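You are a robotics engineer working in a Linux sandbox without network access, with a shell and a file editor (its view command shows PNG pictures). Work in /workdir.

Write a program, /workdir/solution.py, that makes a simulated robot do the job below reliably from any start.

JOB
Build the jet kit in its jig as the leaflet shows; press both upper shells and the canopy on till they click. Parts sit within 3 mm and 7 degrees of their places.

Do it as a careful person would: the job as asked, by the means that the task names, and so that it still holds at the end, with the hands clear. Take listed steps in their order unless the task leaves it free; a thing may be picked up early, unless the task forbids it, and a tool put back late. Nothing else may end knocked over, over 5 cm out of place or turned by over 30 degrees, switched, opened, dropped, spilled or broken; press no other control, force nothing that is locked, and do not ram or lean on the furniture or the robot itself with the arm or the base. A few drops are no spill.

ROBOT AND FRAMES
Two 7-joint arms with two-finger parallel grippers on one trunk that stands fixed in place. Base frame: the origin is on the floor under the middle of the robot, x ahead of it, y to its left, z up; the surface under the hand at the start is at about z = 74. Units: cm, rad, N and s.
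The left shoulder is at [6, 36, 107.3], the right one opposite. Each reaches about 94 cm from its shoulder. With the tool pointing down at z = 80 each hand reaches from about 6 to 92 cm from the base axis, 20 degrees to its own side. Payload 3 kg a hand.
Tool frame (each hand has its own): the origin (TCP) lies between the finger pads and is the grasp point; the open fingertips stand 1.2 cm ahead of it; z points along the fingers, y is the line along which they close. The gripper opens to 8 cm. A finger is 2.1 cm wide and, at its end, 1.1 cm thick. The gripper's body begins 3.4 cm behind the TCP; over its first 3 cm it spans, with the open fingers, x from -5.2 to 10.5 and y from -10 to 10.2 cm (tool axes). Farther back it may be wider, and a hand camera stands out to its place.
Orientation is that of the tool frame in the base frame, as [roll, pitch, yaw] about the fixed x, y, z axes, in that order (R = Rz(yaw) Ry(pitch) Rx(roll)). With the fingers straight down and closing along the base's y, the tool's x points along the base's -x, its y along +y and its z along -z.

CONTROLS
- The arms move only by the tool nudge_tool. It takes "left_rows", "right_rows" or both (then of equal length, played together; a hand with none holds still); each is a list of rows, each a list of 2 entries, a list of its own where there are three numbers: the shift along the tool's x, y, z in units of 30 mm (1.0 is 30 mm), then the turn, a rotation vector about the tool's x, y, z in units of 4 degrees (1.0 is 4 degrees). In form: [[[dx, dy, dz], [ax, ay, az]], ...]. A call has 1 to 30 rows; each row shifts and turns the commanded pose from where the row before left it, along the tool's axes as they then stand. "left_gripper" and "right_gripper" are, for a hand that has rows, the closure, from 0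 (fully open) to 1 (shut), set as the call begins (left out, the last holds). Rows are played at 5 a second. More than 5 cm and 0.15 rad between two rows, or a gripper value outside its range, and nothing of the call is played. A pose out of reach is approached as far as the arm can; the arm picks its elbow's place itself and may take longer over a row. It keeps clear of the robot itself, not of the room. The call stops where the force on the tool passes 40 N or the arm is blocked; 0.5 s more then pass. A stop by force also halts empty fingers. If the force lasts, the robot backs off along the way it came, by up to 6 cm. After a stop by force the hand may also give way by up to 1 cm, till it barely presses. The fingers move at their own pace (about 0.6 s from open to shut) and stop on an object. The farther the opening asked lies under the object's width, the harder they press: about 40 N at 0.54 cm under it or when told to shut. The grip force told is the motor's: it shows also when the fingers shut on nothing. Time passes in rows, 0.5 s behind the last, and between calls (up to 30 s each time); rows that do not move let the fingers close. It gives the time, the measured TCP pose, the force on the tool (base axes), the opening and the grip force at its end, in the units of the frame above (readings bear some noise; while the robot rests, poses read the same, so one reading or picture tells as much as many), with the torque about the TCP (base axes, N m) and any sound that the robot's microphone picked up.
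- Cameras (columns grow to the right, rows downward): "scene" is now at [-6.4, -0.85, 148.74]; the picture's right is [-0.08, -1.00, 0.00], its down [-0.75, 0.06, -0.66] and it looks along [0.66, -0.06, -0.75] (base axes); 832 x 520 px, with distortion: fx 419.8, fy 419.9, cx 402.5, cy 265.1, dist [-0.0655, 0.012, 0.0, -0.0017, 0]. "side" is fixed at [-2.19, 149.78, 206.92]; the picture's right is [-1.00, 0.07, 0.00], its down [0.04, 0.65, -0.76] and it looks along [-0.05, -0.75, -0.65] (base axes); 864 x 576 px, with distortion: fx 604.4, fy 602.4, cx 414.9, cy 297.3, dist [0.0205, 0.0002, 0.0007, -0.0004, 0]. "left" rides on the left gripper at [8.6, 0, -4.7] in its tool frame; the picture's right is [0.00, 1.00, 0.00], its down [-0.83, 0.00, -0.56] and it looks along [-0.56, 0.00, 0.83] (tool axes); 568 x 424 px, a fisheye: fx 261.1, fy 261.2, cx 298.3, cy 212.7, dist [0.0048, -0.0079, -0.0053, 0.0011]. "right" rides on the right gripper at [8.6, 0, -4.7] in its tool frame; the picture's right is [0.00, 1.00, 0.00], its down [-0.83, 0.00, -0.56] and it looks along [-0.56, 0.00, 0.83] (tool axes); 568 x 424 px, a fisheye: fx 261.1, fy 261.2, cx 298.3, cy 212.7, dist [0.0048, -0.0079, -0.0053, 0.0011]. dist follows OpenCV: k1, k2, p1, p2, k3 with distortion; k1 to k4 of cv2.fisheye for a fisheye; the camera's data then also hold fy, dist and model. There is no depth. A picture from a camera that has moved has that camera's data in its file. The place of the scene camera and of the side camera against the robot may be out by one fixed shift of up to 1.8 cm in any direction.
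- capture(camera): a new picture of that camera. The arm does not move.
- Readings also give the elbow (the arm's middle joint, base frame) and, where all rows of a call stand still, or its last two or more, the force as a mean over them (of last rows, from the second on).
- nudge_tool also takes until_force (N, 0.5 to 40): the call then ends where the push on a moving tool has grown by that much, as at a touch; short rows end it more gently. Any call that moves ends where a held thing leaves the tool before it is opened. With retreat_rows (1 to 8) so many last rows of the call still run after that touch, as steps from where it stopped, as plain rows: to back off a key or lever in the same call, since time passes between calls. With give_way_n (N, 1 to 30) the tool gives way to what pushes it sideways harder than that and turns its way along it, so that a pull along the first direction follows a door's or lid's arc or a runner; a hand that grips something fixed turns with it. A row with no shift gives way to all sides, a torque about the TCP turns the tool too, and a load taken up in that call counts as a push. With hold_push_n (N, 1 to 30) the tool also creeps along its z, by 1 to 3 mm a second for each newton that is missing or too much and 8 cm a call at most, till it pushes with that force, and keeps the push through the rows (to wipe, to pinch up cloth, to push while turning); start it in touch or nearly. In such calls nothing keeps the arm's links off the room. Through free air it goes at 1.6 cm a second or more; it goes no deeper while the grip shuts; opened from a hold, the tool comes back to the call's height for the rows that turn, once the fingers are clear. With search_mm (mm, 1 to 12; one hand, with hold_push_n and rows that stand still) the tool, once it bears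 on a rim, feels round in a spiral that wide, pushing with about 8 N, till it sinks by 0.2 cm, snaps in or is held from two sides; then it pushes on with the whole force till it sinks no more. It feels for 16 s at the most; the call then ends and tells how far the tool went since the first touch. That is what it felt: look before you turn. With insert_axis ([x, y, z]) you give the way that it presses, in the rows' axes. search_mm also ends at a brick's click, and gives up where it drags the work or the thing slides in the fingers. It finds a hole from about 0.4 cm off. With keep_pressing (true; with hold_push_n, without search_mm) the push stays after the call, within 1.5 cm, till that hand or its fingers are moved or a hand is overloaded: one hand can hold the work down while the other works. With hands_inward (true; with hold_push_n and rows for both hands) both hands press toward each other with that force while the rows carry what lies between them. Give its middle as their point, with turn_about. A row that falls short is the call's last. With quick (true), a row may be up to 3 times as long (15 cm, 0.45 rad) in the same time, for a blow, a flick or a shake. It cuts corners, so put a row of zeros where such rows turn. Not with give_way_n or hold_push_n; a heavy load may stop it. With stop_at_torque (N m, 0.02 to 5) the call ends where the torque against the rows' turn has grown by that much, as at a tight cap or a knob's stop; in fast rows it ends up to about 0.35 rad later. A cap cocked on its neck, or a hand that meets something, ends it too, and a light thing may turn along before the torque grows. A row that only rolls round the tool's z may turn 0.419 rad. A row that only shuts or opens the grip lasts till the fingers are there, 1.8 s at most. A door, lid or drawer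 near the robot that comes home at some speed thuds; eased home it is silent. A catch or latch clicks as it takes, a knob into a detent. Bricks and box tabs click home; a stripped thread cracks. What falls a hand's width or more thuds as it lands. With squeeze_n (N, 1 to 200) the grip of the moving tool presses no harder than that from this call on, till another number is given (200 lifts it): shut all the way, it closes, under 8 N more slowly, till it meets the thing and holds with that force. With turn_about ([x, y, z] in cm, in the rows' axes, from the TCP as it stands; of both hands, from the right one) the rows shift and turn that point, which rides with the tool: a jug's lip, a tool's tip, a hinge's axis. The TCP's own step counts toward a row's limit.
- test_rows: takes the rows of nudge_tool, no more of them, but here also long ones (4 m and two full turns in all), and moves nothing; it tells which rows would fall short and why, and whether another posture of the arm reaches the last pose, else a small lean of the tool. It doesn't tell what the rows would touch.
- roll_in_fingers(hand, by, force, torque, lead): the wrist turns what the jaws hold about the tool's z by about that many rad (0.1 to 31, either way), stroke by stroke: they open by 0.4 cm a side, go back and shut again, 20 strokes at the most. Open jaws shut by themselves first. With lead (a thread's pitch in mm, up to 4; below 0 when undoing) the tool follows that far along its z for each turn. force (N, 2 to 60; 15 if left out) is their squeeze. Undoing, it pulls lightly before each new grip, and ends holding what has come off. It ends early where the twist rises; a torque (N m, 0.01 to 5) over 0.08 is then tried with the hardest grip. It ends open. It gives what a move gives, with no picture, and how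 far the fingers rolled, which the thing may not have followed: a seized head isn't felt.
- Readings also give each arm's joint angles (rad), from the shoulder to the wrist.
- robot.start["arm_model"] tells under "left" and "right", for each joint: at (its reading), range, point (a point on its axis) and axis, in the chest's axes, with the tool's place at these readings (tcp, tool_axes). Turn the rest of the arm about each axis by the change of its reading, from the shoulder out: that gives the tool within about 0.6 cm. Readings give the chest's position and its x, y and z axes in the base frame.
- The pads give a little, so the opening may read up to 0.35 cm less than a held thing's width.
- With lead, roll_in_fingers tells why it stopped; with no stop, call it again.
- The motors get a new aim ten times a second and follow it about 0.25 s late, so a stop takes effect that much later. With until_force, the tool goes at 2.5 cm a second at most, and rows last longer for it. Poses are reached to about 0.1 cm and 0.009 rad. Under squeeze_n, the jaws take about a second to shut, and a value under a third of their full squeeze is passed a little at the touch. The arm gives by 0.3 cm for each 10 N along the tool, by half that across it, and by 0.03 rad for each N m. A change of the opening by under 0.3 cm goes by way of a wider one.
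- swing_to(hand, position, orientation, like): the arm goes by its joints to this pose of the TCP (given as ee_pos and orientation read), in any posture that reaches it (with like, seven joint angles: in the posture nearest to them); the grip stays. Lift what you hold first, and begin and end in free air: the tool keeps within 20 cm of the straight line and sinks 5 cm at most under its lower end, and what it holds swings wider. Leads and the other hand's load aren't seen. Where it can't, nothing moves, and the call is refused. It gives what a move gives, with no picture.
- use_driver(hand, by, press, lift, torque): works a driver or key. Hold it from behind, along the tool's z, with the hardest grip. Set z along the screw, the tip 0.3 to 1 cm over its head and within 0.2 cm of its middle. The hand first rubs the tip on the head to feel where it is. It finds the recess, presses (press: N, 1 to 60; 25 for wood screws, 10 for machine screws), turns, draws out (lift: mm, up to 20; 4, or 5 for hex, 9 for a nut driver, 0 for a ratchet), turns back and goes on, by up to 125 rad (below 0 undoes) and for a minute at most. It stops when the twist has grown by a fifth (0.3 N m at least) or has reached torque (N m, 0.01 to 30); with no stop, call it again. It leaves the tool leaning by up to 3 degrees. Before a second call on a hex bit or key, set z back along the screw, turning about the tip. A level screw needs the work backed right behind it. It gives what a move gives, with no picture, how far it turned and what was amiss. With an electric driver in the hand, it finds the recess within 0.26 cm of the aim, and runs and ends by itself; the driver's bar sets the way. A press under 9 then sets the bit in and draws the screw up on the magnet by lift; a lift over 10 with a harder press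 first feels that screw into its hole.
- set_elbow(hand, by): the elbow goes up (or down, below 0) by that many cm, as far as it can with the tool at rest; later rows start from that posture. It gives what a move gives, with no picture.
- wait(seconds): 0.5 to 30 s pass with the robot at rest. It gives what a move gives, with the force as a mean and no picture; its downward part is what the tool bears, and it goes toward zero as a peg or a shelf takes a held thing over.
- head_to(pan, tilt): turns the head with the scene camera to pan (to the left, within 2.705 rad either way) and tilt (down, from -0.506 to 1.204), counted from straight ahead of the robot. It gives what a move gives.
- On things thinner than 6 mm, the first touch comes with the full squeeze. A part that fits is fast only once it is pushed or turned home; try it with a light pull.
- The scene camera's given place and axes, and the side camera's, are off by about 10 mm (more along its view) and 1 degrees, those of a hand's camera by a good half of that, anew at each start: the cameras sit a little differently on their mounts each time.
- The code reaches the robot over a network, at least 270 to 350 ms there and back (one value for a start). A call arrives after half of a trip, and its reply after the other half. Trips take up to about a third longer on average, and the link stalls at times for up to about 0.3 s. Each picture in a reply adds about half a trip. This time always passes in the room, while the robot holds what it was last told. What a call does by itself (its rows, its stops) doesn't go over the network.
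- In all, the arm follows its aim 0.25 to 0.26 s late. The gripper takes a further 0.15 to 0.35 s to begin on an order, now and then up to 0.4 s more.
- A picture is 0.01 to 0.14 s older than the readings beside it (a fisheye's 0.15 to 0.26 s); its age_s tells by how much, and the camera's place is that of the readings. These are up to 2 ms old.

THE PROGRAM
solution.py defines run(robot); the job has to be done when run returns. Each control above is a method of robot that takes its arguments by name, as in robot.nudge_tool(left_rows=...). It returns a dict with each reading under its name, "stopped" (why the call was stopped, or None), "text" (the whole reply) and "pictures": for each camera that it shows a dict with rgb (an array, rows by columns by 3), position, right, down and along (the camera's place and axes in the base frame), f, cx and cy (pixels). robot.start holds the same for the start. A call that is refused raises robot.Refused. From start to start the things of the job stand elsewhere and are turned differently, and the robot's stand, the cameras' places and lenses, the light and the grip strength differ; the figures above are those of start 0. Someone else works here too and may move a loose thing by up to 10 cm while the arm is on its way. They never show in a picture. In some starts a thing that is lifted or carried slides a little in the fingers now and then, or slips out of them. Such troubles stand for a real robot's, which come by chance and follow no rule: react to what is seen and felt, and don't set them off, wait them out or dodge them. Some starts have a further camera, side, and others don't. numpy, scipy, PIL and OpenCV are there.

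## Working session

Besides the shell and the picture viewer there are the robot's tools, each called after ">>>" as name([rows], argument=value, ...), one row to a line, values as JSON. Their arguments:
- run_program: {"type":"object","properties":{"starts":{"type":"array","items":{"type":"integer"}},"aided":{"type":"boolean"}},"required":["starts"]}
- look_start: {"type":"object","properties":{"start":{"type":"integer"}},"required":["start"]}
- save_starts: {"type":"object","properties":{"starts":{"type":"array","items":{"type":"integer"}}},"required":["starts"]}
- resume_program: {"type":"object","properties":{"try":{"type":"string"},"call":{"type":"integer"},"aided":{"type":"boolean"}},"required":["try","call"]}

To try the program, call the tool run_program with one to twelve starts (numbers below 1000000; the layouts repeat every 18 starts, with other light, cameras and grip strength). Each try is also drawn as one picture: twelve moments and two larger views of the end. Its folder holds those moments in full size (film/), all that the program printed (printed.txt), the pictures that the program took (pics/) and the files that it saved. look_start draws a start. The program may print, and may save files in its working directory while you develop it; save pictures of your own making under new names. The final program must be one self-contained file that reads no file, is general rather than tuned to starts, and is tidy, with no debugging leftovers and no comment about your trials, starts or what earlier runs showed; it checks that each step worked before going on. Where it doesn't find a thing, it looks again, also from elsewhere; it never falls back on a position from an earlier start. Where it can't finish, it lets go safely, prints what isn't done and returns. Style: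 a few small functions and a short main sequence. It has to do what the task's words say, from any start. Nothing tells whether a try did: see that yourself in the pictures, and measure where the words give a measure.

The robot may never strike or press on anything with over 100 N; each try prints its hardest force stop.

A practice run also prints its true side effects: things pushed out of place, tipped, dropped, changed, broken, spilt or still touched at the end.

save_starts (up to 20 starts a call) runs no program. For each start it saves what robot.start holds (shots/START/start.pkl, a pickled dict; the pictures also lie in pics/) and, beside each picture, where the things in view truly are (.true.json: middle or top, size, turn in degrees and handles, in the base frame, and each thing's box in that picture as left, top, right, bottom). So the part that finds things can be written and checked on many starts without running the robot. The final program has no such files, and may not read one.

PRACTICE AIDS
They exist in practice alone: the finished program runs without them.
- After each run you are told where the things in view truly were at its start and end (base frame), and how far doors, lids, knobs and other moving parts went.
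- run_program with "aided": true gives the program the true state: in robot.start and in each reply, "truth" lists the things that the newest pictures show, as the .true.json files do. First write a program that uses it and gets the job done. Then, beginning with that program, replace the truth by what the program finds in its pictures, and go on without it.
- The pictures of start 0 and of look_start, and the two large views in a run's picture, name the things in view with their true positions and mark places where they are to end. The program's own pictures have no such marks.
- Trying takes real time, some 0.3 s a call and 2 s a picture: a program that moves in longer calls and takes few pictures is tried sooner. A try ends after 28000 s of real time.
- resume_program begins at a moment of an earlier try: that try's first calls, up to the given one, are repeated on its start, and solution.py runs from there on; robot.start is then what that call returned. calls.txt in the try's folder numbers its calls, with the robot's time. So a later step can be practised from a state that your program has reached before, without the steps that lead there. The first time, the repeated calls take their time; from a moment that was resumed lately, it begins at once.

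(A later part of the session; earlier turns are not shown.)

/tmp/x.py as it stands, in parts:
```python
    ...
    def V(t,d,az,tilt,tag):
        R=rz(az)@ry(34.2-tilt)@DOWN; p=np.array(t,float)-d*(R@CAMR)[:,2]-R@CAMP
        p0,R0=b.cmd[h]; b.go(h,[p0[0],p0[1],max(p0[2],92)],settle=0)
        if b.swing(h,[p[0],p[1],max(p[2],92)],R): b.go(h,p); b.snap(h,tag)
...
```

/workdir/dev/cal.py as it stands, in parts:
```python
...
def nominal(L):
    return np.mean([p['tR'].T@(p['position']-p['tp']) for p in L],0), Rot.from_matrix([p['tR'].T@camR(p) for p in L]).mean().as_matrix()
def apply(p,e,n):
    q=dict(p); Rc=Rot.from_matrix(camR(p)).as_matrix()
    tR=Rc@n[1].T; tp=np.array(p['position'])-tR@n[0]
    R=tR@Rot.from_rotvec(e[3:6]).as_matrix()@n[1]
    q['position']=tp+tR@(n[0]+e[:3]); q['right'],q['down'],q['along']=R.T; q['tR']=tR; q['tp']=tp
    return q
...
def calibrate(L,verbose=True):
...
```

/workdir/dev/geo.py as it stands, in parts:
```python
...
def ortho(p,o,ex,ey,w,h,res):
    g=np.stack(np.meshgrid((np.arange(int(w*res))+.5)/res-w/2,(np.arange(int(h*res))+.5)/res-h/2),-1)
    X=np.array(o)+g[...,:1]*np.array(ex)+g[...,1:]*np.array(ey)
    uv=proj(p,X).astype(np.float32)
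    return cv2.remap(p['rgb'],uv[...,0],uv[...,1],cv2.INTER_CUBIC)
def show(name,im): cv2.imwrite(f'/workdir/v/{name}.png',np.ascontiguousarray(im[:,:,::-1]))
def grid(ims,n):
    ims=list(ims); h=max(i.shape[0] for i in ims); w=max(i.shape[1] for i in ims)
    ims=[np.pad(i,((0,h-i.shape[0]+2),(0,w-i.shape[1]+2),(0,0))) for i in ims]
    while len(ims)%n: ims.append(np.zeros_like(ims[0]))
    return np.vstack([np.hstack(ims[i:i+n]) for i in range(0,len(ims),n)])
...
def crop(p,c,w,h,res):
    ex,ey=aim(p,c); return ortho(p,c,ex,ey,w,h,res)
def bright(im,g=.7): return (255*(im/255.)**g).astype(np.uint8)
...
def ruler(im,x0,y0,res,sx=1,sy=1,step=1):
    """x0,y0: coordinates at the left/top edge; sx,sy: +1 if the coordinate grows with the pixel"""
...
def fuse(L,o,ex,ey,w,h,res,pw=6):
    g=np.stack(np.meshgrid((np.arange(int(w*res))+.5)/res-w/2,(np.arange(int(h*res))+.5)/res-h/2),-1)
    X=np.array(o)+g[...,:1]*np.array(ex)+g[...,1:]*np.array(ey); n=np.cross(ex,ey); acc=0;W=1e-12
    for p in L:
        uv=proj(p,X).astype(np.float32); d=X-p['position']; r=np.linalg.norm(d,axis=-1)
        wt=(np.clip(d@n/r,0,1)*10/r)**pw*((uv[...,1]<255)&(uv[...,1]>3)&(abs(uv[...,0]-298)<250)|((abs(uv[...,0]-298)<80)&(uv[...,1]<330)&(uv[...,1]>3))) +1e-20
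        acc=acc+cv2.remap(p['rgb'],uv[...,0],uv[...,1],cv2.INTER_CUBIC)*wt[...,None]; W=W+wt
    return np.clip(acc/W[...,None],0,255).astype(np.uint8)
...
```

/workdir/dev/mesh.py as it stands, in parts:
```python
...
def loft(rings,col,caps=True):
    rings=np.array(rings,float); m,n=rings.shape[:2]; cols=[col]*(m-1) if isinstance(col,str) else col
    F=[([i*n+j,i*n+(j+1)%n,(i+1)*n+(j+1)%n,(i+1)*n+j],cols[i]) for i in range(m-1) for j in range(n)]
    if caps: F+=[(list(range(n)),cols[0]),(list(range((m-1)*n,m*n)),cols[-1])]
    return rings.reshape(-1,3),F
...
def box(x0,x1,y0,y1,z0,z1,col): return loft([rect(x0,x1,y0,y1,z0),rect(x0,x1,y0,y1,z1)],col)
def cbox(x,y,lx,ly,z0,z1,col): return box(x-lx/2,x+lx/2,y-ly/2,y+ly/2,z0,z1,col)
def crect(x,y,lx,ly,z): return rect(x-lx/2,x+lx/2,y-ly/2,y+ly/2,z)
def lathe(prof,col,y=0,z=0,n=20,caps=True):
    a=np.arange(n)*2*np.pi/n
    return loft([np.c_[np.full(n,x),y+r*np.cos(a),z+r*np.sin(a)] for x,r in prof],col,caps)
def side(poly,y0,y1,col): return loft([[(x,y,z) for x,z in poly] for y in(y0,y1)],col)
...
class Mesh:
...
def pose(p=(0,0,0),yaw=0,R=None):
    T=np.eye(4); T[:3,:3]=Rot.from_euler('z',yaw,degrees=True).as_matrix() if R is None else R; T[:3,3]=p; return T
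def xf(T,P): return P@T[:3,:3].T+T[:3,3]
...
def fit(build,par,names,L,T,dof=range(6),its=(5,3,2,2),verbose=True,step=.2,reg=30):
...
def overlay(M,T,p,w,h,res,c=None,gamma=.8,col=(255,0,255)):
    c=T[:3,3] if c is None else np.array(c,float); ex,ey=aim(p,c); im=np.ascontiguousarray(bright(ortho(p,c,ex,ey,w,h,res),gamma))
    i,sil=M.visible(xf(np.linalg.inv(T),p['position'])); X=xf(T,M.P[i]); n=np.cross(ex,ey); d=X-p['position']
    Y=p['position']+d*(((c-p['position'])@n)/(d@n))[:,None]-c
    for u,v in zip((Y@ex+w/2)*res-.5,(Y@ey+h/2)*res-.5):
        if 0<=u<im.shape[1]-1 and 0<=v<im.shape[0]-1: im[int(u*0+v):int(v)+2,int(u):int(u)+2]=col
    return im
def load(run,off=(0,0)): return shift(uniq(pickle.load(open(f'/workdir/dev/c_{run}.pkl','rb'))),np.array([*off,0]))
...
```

```bash
cd /workdir; head -12 runs/008_start12/printed.txt; grep -c . runs/008_start12/printed.txt; grep -E 'REF|SHORT' runs/008_start12/printed.txt
```

```text
swing 0.0 [-0.45  -0.632 -0.     2.861  0.     0.912 -0.45 ] [ 0.019 -0.    -0.021 -0.002 -0.016  0.004  0.012] [-0.05  0.    0.01] 0.004 2.6 1.0 None
REFUSED [70.466 -4.    92.   ] 2.7 [ 0.31   1.235  0.28   0.475 -0.003  1.934  0.478] it found no way there; nothing moved
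REFUSED [70.467  2.    92.   ] 4.63 [ 0.364  1.242  0.319  0.475 -0.003  1.874  0.551] it found no way there; nothing moved
REFUSED [ 70.467 -10.     92.   ] 1.06 [ 0.255  1.229  0.235  0.475 -0.001  1.986  0.398] it found no way there; nothing moved
swing 0.0 [ 0.587  0.52  -0.005  1.784 -0.16   0.686  0.699] [-0.022  0.     0.022 -0.002 -0.016  0.005  0.008] [ 0.018 -0.02   0.   ] 0.003 2.4 1.0 None
swing 0.0 [ 0.449  0.39  -0.004  2.001 -0.144  0.585  0.559] [-0.009 -0.001  0.009  0.003 -0.003 -0.002 -0.002] [-0.032 -0.03  -0.02 ] 0.003 2.3 1.0 None
swing 0.0 [ 0.282  0.42   0.011  1.932  0.515  0.75  -1.653] [-0.053  0.001  0.059  0.004 -0.037 -0.008  0.026] [-0.04  -0.038 -0.01 ] 0.006 4.6 1.8 None
swing 0.0 [ 0.319  0.333  0.016  2.128  0.732  0.432 -1.348] [-0.003 -0.001  0.005  0.003 -0.001 -0.006  0.006] [-0.041 -0.026  0.   ] 0.006 2.3 0.9 None
swing 0.0 [ 0.449  0.521 -0.002  1.728 -0.082  0.926 -1.074] [-0.004  0.003  0.004 -0.005 -0.     0.006  0.001] [0.02 0.04 0.01] 0.004 2.8 1.2 None
swing 0.0 [ 1.18   1.37  -1.318  0.817  0.916  1.668  1.957] [-0.014 -0.044  0.095  0.005 -0.094 -0.031  0.019] [ 0.03  -0.012  0.   ] 0.002 5.7 2.3 None
swing 0.0 [ 1.141  1.108 -0.708  0.941  0.105  1.433  1.901] [ 0.     0.002 -0.004  0.     0.003 -0.    -0.   ] [ 0.02  -0.052 -0.03 ] 0.002 2.8 1.1 None
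swing 0.0 [ 0.503  0.51  -0.003  1.795 -0.117  0.699 -2.558] [-0.04   0.001  0.043 -0.003 -0.038  0.004  0.026] [0.004 0.01  0.02 ] 0.004 7.7 2.7 None
27
REFUSED [70.466 -4.    92.   ] 2.7 [ 0.31   1.235  0.28   0.475 -0.003  1.934  0.478] it found no way there; nothing moved
REFUSED [70.467  2.    92.   ] 4.63 [ 0.364  1.242  0.319  0.475 -0.003  1.874  0.551] it found no way there; nothing moved
REFUSED [ 70.467 -10.     92.   ] 1.06 [ 0.255  1.229  0.235  0.475 -0.001  1.986  0.398] it found no way there; nothing moved
```

```bash
cd /workdir
python3 - <<'E'
import sys; sys.path.insert(0,'dev')
from cal import *
L=pickle.load(open('runs/008_start12/log.pkl','rb')); G=[p for p in L if p['tag']!='grip']; C,e,m=calibrate(G); n=nominal(G)
pickle.dump([apply(p,e,n) for p in L],open('dev/c_008_start12.pkl','wb'))
E
cat >> dev/mesh.py <<'E'
def top(P,T,z,w,h,res,cx=0,cy=0,pw=14): 
    return ruler(bright(fuse(P,xf(T,np.array([cx,cy,z])),T[:3,0],-T[:3,1],w,h,res,pw),.8),cx-w/2,cy+h/2,res,1,-1)
def sid(P,T,y,w,h,res,cx=0,cz=0,pw=14,flip=False):
    if flip: return ruler(bright(fuse(P,xf(T,np.array([cx,y,cz])),-T[:3,0],-T[:3,2],w,h,res,pw),.8)[:,::-1],cx-w/2,cz+h/2,res,1,-1)
    return ruler(bright(fuse(P,xf(T,np.array([cx,y,cz])),T[:3,0],-T[:3,2],w,h,res,pw),.8),cx-w/2,cz+h/2,res,1,-1)
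tg=lambda L,*t:[p for p in L if p['tag'] in t]
E
cat > /tmp/a.py <<'E'
import sys; sys.path.insert(0,'dev')
from m_hull import *
L=load('008_start12',(-10,5))
R=tg(L,'rear'); print(len(R))
a=grid([bright(crop(R[i],c,13,8,39),.8) for i,c in((0,[75.5,-4,77]),(1,[75.5,-14,77]),(2,[75.5,-16,77]),(3,[75.5,-16,77]),(5,[75.5,-1,77]),(6,[75.5,-1,77]))],3)
S=tg(L,'swing');P=tg(L,'pwing')
b=grid([bright(crop(S[0],[66,-40,76.7],9,4,56),.8),bright(crop(S[2],[66,-40,76.7],9,4,56),.8),bright(crop(P[0],[78.5,-30,76.7],9,4,56),.8)],3)
G=[p for p in pickle.load(open('dev/c_008_start12.pkl','rb')) if p['tag']=='grip']
def gv(p,k):
    tp,tR=p['other']; ex=tR[:,k]*np.sign(np.cross(tR[:,k],tR[:,2])@p['along']); s=ex@tR[:,k]
    return ruler(bright(ortho(p,tp-8*tR[:,2],ex,tR[:,2],26,22,19.5),.8),-13*s,-19,19.5,s,1,2)
c=grid([gv(G[0],0),gv(G[3],1),gv(G[4],1)],3)
show('a',np.vstack([i[:,:1518] for i in(a,b,c)]))
E
time python3 /tmp/a.py
```

```text
4731 coh [0.731 0.734] e [ 0.035 -0.204 -0.797] [-0.233  0.687  0.639] m [-0.859  0.004  0.001] mad px 0.30321111805741974
8
real	0m1.859s
user	0m1.760s
sys	0m0.360s
```

View /workdir/v/a.png

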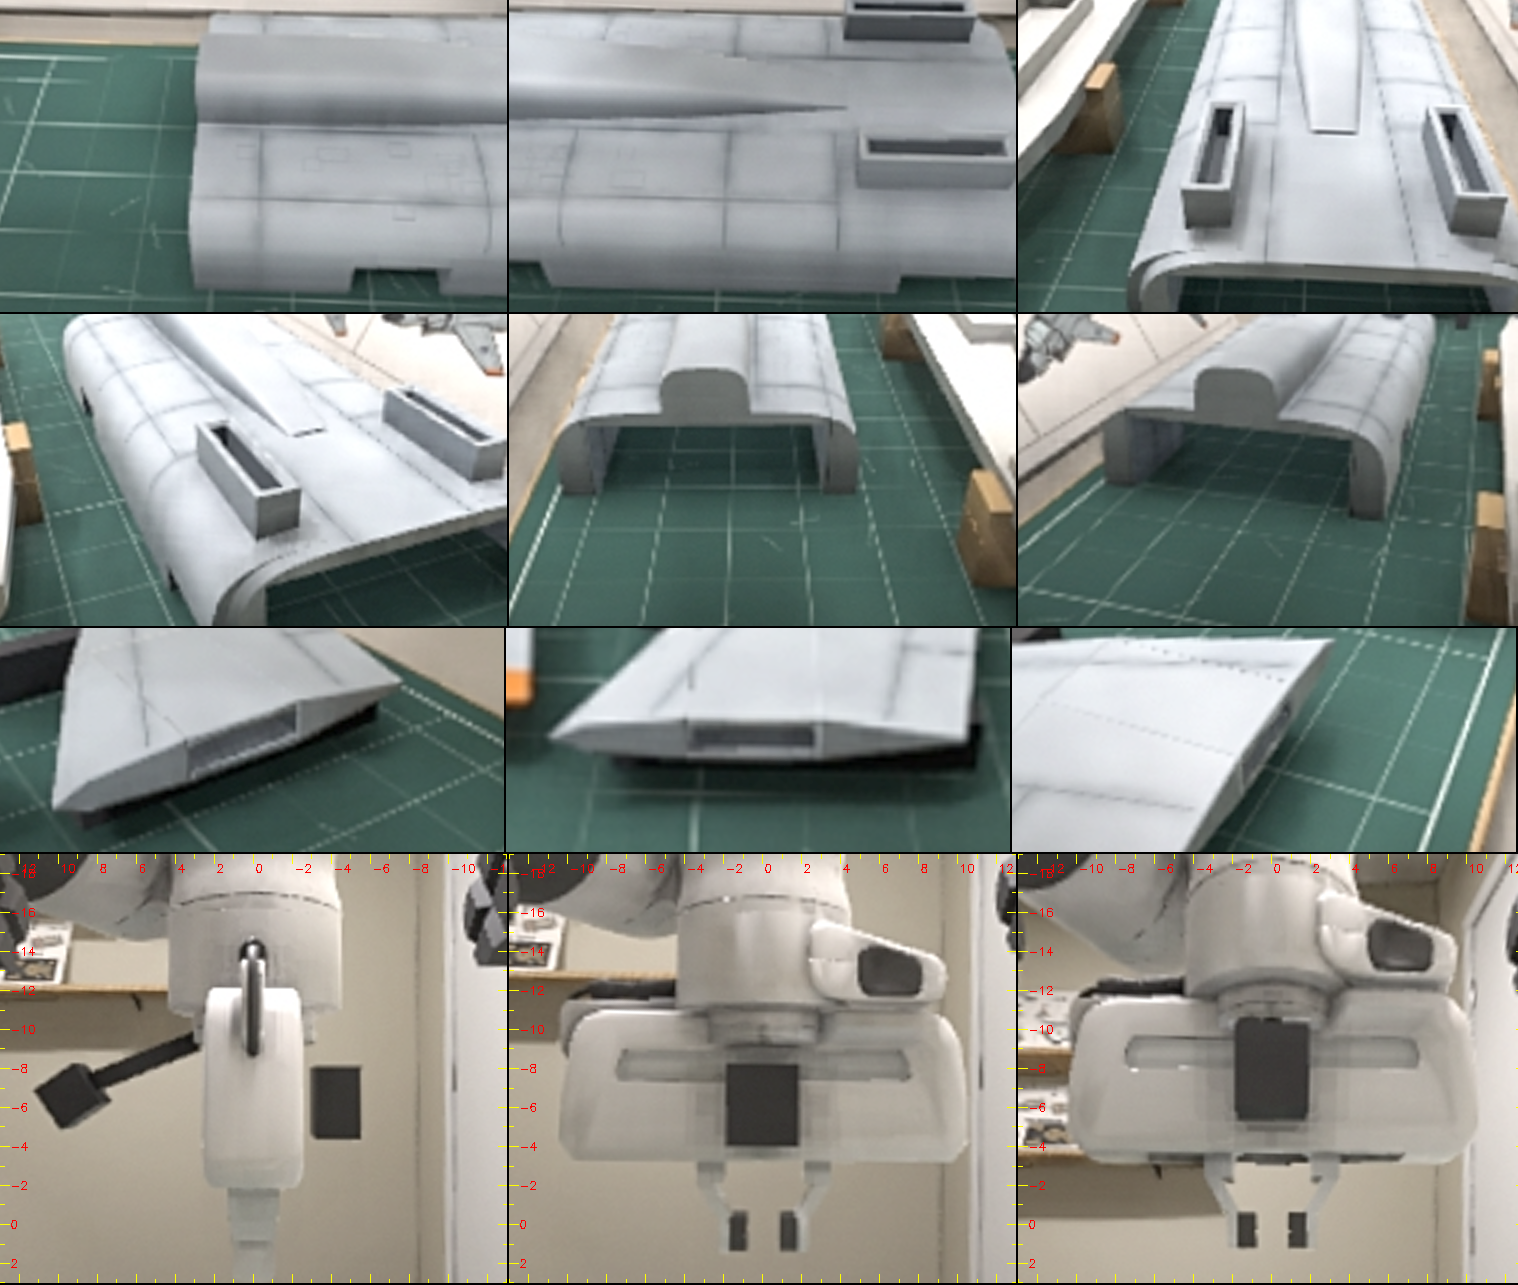

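```bash
cd /workdir
cat > dev/m_parts.py <<'E'
from mesh import *
def ballast(q): return [cbox(0,0,q['lx'],q['ly'],0,q['h'],'m')]
def tub(q):
    P=[cbox(0,0,q['lx'],q['ly'],0,q['t'],'o')]
    for x in(q['x0'],q['x1']):
        P+=[loft([crect(x,0,q['bx'],q['by'],q['t']),crect(x,0,q['bx'],q['by'],q['h']),crect(x,0,q['wx'],q['wy'],q['h']),crect(x,0,q['wx'],q['wy'],q['wz'])],'o',False),
            cbox(x+q['dx'],0,q['dl'],q['dw'],q['h'],q['dh'],'k')]
    return P
def seat(q):
    return [cbox(0,0,q['lx'],q['ly'],0,q['h'],'k'),box(q['b0'],q['b1'],-q['bw'],q['bw'],q['h'],q['bh'],'k'),box(q['h0'],q['h1'],-q['hw'],q['hw'],q['bh'],q['hh'],'k'),
      box(q['c0'],q['b0'],-q['cw'],q['cw'],q['h'],q['ch'],'c'),box(q['y0'],q['h0'],-q['yw'],q['yw'],q['yz'],q['yz']+.13,'y')]
def intake(q):
    w=q['w']/2
    return [side([(-q['l']/2,0),(q['l']/2,0),(q['l']/2,q['h']),(q['lip'],q['h']),(-q['l']/2,q['k'])],-w,w,'g'),box(q['s0'],q['s1'],-w-.02,w+.02,q['z0'],q['z1'],'r')]
def spar(q):
    P=[cbox(0,0,q['lx'],q['ly'],0,q['h'],'n')]
    for s in(-1,1): P.append(loft([[(q['bx']+a*w/2,s*y,z) for a,z in((-1,q['z0']),(1,q['z0']),(1,q['z1']),(-1,q['z1']))] for y,w in((q['ly']/2,q['bw']),(q['ty'],q['bw']),(q['ey'],q['ew']))],'n'))
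    return P
def tail(q):
    P=[cbox(0,0,q['lx'],q['ly'],0,q['h'],'g')]
    for s in(-1,1):
        P.append(box(q['p0'],q['p1'],s*q['ly']/2,s*q['y1'],q['z0'],q['z1'],'g'))
        f=(q['y2']-q['y1'])/(q['y3']-q['y1']); L=lambda a,b,f:q[a]+(q[b]-q[a])*f
        P.append(loft([[(L('p0','t0',k),s*y,L('z0','z2',k)),(L('r1','t1',k),s*y,L('z0','z2',k)),(L('r1','t1',k),s*y,L('z1','z3',k)),(L('p0','t0',k),s*y,L('z1','z3',k))] for y,k in((q['y1'],0),(q['y2'],f),(q['y3'],1))],['g','r']))
    return P
def engine(q): return [lathe([(-q['l']/2,q['r0']),(-q['l']/2+.25,q['r']),(q['x1'],q['r']),(q['x1']+.05,q['r1']),(q['x2'],q['r1']),(q['x3'],q['r']),(q['x4'],q['r']),(q['l']/2,q['r4'])],['m','m','m','b','b','b','b'],0,0)]
def nozzle(q): return [lathe([(q['d'],q['ri']),(0,q['ri']),(0,q['r']),(q['x1'],q['r1']),(q['l'],q['r2']),(q['l'],q['r2']-.05),(q['d']+.1,q['r2']-.2)],'d')]
def nose(q): return [lathe([(-1.5,q['ri']),(0,q['ri'])]+[(-q['l']*f,q[f'r{i}']) for i,f in enumerate((0,.2,.4,.6,.8,.93,1))],'k')]
def fin(q):
    sec=lambda a,b,t,z:[(a,0,z),(a+.3*(b-a),t,z),(a+.6*(b-a),t,z),(b,0,z),(a+.6*(b-a),-t,z),(a+.3*(b-a),-t,z)]
    return [loft([sec(q['a0'],q['b0'],q['t0'],q['z0']),sec(q['a1'],q['b1'],q['t1'],q['z1'])],'r'),cbox(0,0,q['tl'],q['tt'],0,q['z0'],'r'),
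       side([(q['d0'],q['dz0']),(q['d1'],q['dz0']),(q['d2'],q['dz1']),(q['d3'],q['dz1'])],-.21,.21,'w')]
def wing(q,s=1):
    def sec(y):
        f=y/q['span']; a,b,t=(q[i]+(q[j]-q[i])*f for i,j in(('a0','a1'),('b0','b1'),('t0','t1')))
        return [(a+u*(b-a),s*y,v*t) for u,v in((0,0),(q['u1'],1),(q['u2'],1),(1,0),(q['u2'],-1),(q['u1'],-1))]
    hole=[(x*q['sw']/2,-s*.01,z*q['sh']/2) for x,z in((-1,-1),(1,-1),(1,1),(-1,1))]
    return [loft([sec(0),sec(q['ty']),sec(q['span'])],['g','r']),loft([hole,np.array(hole)+[0,s*.02,0]],'d')]
def arch(x,w,h,e,n=13,z=0):
    a=np.linspace(0,np.pi,n); return [(x,w*np.sign(np.cos(t))*abs(np.cos(t))**e,z+h*abs(np.sin(t))**e) for t in a]
P0=dict(ballast=dict(lx=1.6,ly=1.8,h=1.5),
 tub=dict(lx=6,ly=2.6,t=.2,x0=-1.45,x1=1.45,bx=2.65,by=2.55,h=1.45,wx=1.6,wy=1.6,wz=.25,dx=-1.1,dl=.35,dw=2,dh=2.1),
 seat=dict(lx=1.4,ly=1.4,h=1,b0=.15,b1=.7,bw=.68,bh=2.4,h0=0,h1=.7,hw=.48,hh=3,c0=-.65,cw=.55,ch=1.15,y0=-.13,yw=.35,yz=2.8),
 intake=dict(w=1.5,l=3.6,h=2.3,lip=-2.7,k=.4,s0=-1.6,s1=-1.3,z0=.7,z1=2.1),
 spar=dict(lx=2.8,ly=2.8,h=2.3,bx=0,bw=2.2,z0=.95,z1=1.4,ty=7.8,ey=8.2,ew=1.9),
 tail=dict(lx=2.4,ly=2.4,h=1.8,p0=-1.35,p1=1.4,y1=4.35,z0=.4,z1=.8,y2=8.6,y3=9.5,t0=2.45,t1=4.3,r1=1.9,z2=.5,z3=.7),
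 engine=dict(l=6.6,r0=.88,r=1,x1=-1.3,r1=.92,x2=-.6,x3=0,x4=2.8,r4=.88),
 nozzle=dict(d=1.5,ri=.65,r=1.1,x1=1.2,r1=1.1,l=2.6,r2=.85),
 nose=dict(ri=.75,l=5.6,r0=1.7,r1=1.65,r2=1.48,r3=1.15,r4=.68,r5=.3,r6=.06),
 fin=dict(a0=-2.5,b0=2.5,t0=.2,z0=.95,a1=1.6,b1=3.8,t1=.12,z1=5.8,tl=3,tt=.3,d0=-.55,d1=1.4,d2=1.65,d3=0,dz0=2.05,dz1=2.85),
 wing=dict(span=11.4,a0=-3.45,b0=3.95,a1=2.7,b1=5.95,t0=.45,t1=.15,u1=.3,u2=.62,ty=10.35,sw=2.3,sh=.55))
E
cat > /tmp/a.py <<'E'
import sys; sys.path.insert(0,'dev')
from m_parts import *
import m_parts
L=load('007_start10'); R=load('007_start12',(-10,5))+load('008_start12',(-10,5)); out={}; ims=[]
def at(c,yaw,d): T=pose(c,yaw); return T@pose(d)
J=[('ballast',L,at([30.7,-8.2,75],-143,[0,0,0]),['ballast']),('tub',L,at([26.4,13,74],-90,[0,0,0]),['tub']),('seat',L,at([38.4,32.1,75],-107,[0,0,0]),['seat']),
 ('intake',L,at([36.4,11.1,75],130,[.45,0,0]),['intake']),('spar',L,at([53.3,33.1,75],-104,[0,0,0]),['spar','tail']),('tail',L,at([51.7,42.1,75],-90,[-1.48,0,0]),['tail','spar']),
 ('engine',R,at([54.5,-11.2,76],-90,[0,0,0]),['engine']),('nozzle',R,at([53,-29.1,76.1],-90,[-1.3,0,0]),['nozzle']),('nose',L,at([32.5,25.6,76.7],-90,[0,0,0]),['nose']),
 ('fin',R,at([57.3,-41.9,75],-90,[-.65,0,0]),['fin']),('wing',R,at([71.7,-41,76.65],-90,[-1.25,-5.7,0]),['swing'])]
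for n,D,T,tags in J:
    print('==',n); P=tg(D,*tags); f=getattr(m_parts,n); rnd=n in('engine','nozzle','nose')
    dof=[0,1,2,4,5] if rnd else [0,1,2,5] if n=='wing' else [0,1,5]
    q,T=fit(f,P0[n],[],P,T,dof=dof,its=(8,5,3),verbose=False,step=.15)
    q,T=fit(f,q,[k for k in q if k not in('wz','d','tl','tt')],P,T,dof=dof,its=(4,3,2,2),step=.15,reg=100); out[n]=(q,T)
    M=Mesh(f(q),.15); c=xf(T,(M.V.max(0)+M.V.min(0))/2); w=np.ptp(M.V,axis=0).max()*1.15+1.2
    ims+=[overlay(M,T,P[i],w,w*.72,380/w,c) for i in(1,5)]
pickle.dump(out,open('dev/parts.pkl','wb')); show('a',grid(ims,4))
E
time python3 /tmp/a.py
```

```text
== ballast
sup 0.51 pos [30.694 -8.193 75.   ] rpy [   0.     0.  -143.4]
lx=1.59, ly=1.78, h=1.53
== tub
sup 0.55 pos [26.358 13.057 74.   ] rpy [  0.   0. -90.]
lx=5.78, ly=2.30, t=0.09, x0=-1.27, x1=1.53, bx=2.56, by=2.52, h=1.57, wx=1.65, wy=1.66, dx=-1.14, dl=0.35, dw=1.93, dh=2.13
== seat
sup 0.53 pos [38.382 32.118 75.   ] rpy [   0.     0.  -106.8]
lx=1.40, ly=1.37, h=1.18, b0=0.11, b1=0.69, bw=0.68, bh=2.50, h0=0.01, h1=0.67, hw=0.45, hh=3.00, c0=-0.60, cw=0.68, ch=1.29, y0=-0.07, yw=0.31, yz=2.88
== intake
sup 0.42 pos [36.061 11.445 75.   ] rpy [  0.    0.  129.5]
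w=1.48, l=3.53, h=2.20, lip=-2.72, k=0.33?, s0=-1.63, s1=-1.33, z0=0.74, z1=2.19
== spar
sup 0.72 pos [53.268 33.117 75.   ] rpy [   0.     0.  -104.2]
lx=2.80, ly=2.78, h=2.33, bx=-0.01, bw=2.22, z0=1.16, z1=1.16, ty=7.79, ey=8.21, ew=1.71?
== tail
sup 0.65 pos [51.671 43.523 75.   ] rpy [  0.   0. -90.]
lx=2.39, ly=2.39, h=1.82, p0=-1.40, p1=1.41, y1=4.43, z0=0.55, z1=0.84, y2=8.58, y3=9.50, t0=2.50, t1=4.31, r1=1.93, z2=0.79, z3=0.76
== engine
sup 0.55 pos [ 54.513 -11.17   76.014] rpy [  0.  -0. -90.]
l=6.65, r0=0.80, r=1.01, x1=-1.21, r1=0.87, x2=-0.45?, x3=0.21?, x4=3.04?, r4=0.85
== nozzle
sup 0.60 pos [ 53.056 -27.844  76.086] rpy [  0.   -1.3 -90.5]
ri=0.66?, r=1.15, x1=1.08?, r1=1.19, l=2.59, r2=0.91
== nose
sup 0.62 pos [32.465 25.518 76.725] rpy [  0.   -0.5 -90.1]
ri=0.73, l=5.49, r0=1.70, r1=1.64, r2=1.46, r3=1.11, r4=0.64, r5=0.24, r6=-0.18
== fin
sup 0.57 pos [ 57.381 -41.281  75.   ] rpy [  0.    0.  -90.6]
a0=-2.59?, b0=2.63?, t0=0.32, z0=0.92, a1=1.55, b1=3.82, t1=0.14, z1=5.82, d0=-0.53?, d1=1.49?, d2=1.75?, d3=0.05?, dz0=2.23?, dz1=2.97
== wing
sup 0.67 pos [ 66.005 -39.825  76.739] rpy [  0.    0.  -89.9]
span=11.41, a0=-3.95, b0=3.93, a1=2.62?, b1=5.91?, t0=0.41, t1=0.17, u1=0.24, u2=0.68, ty=10.41, sw=2.31?, sh=0.83
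real	0m15.689s
user	0m15.668s
sys	0m1.386s
```

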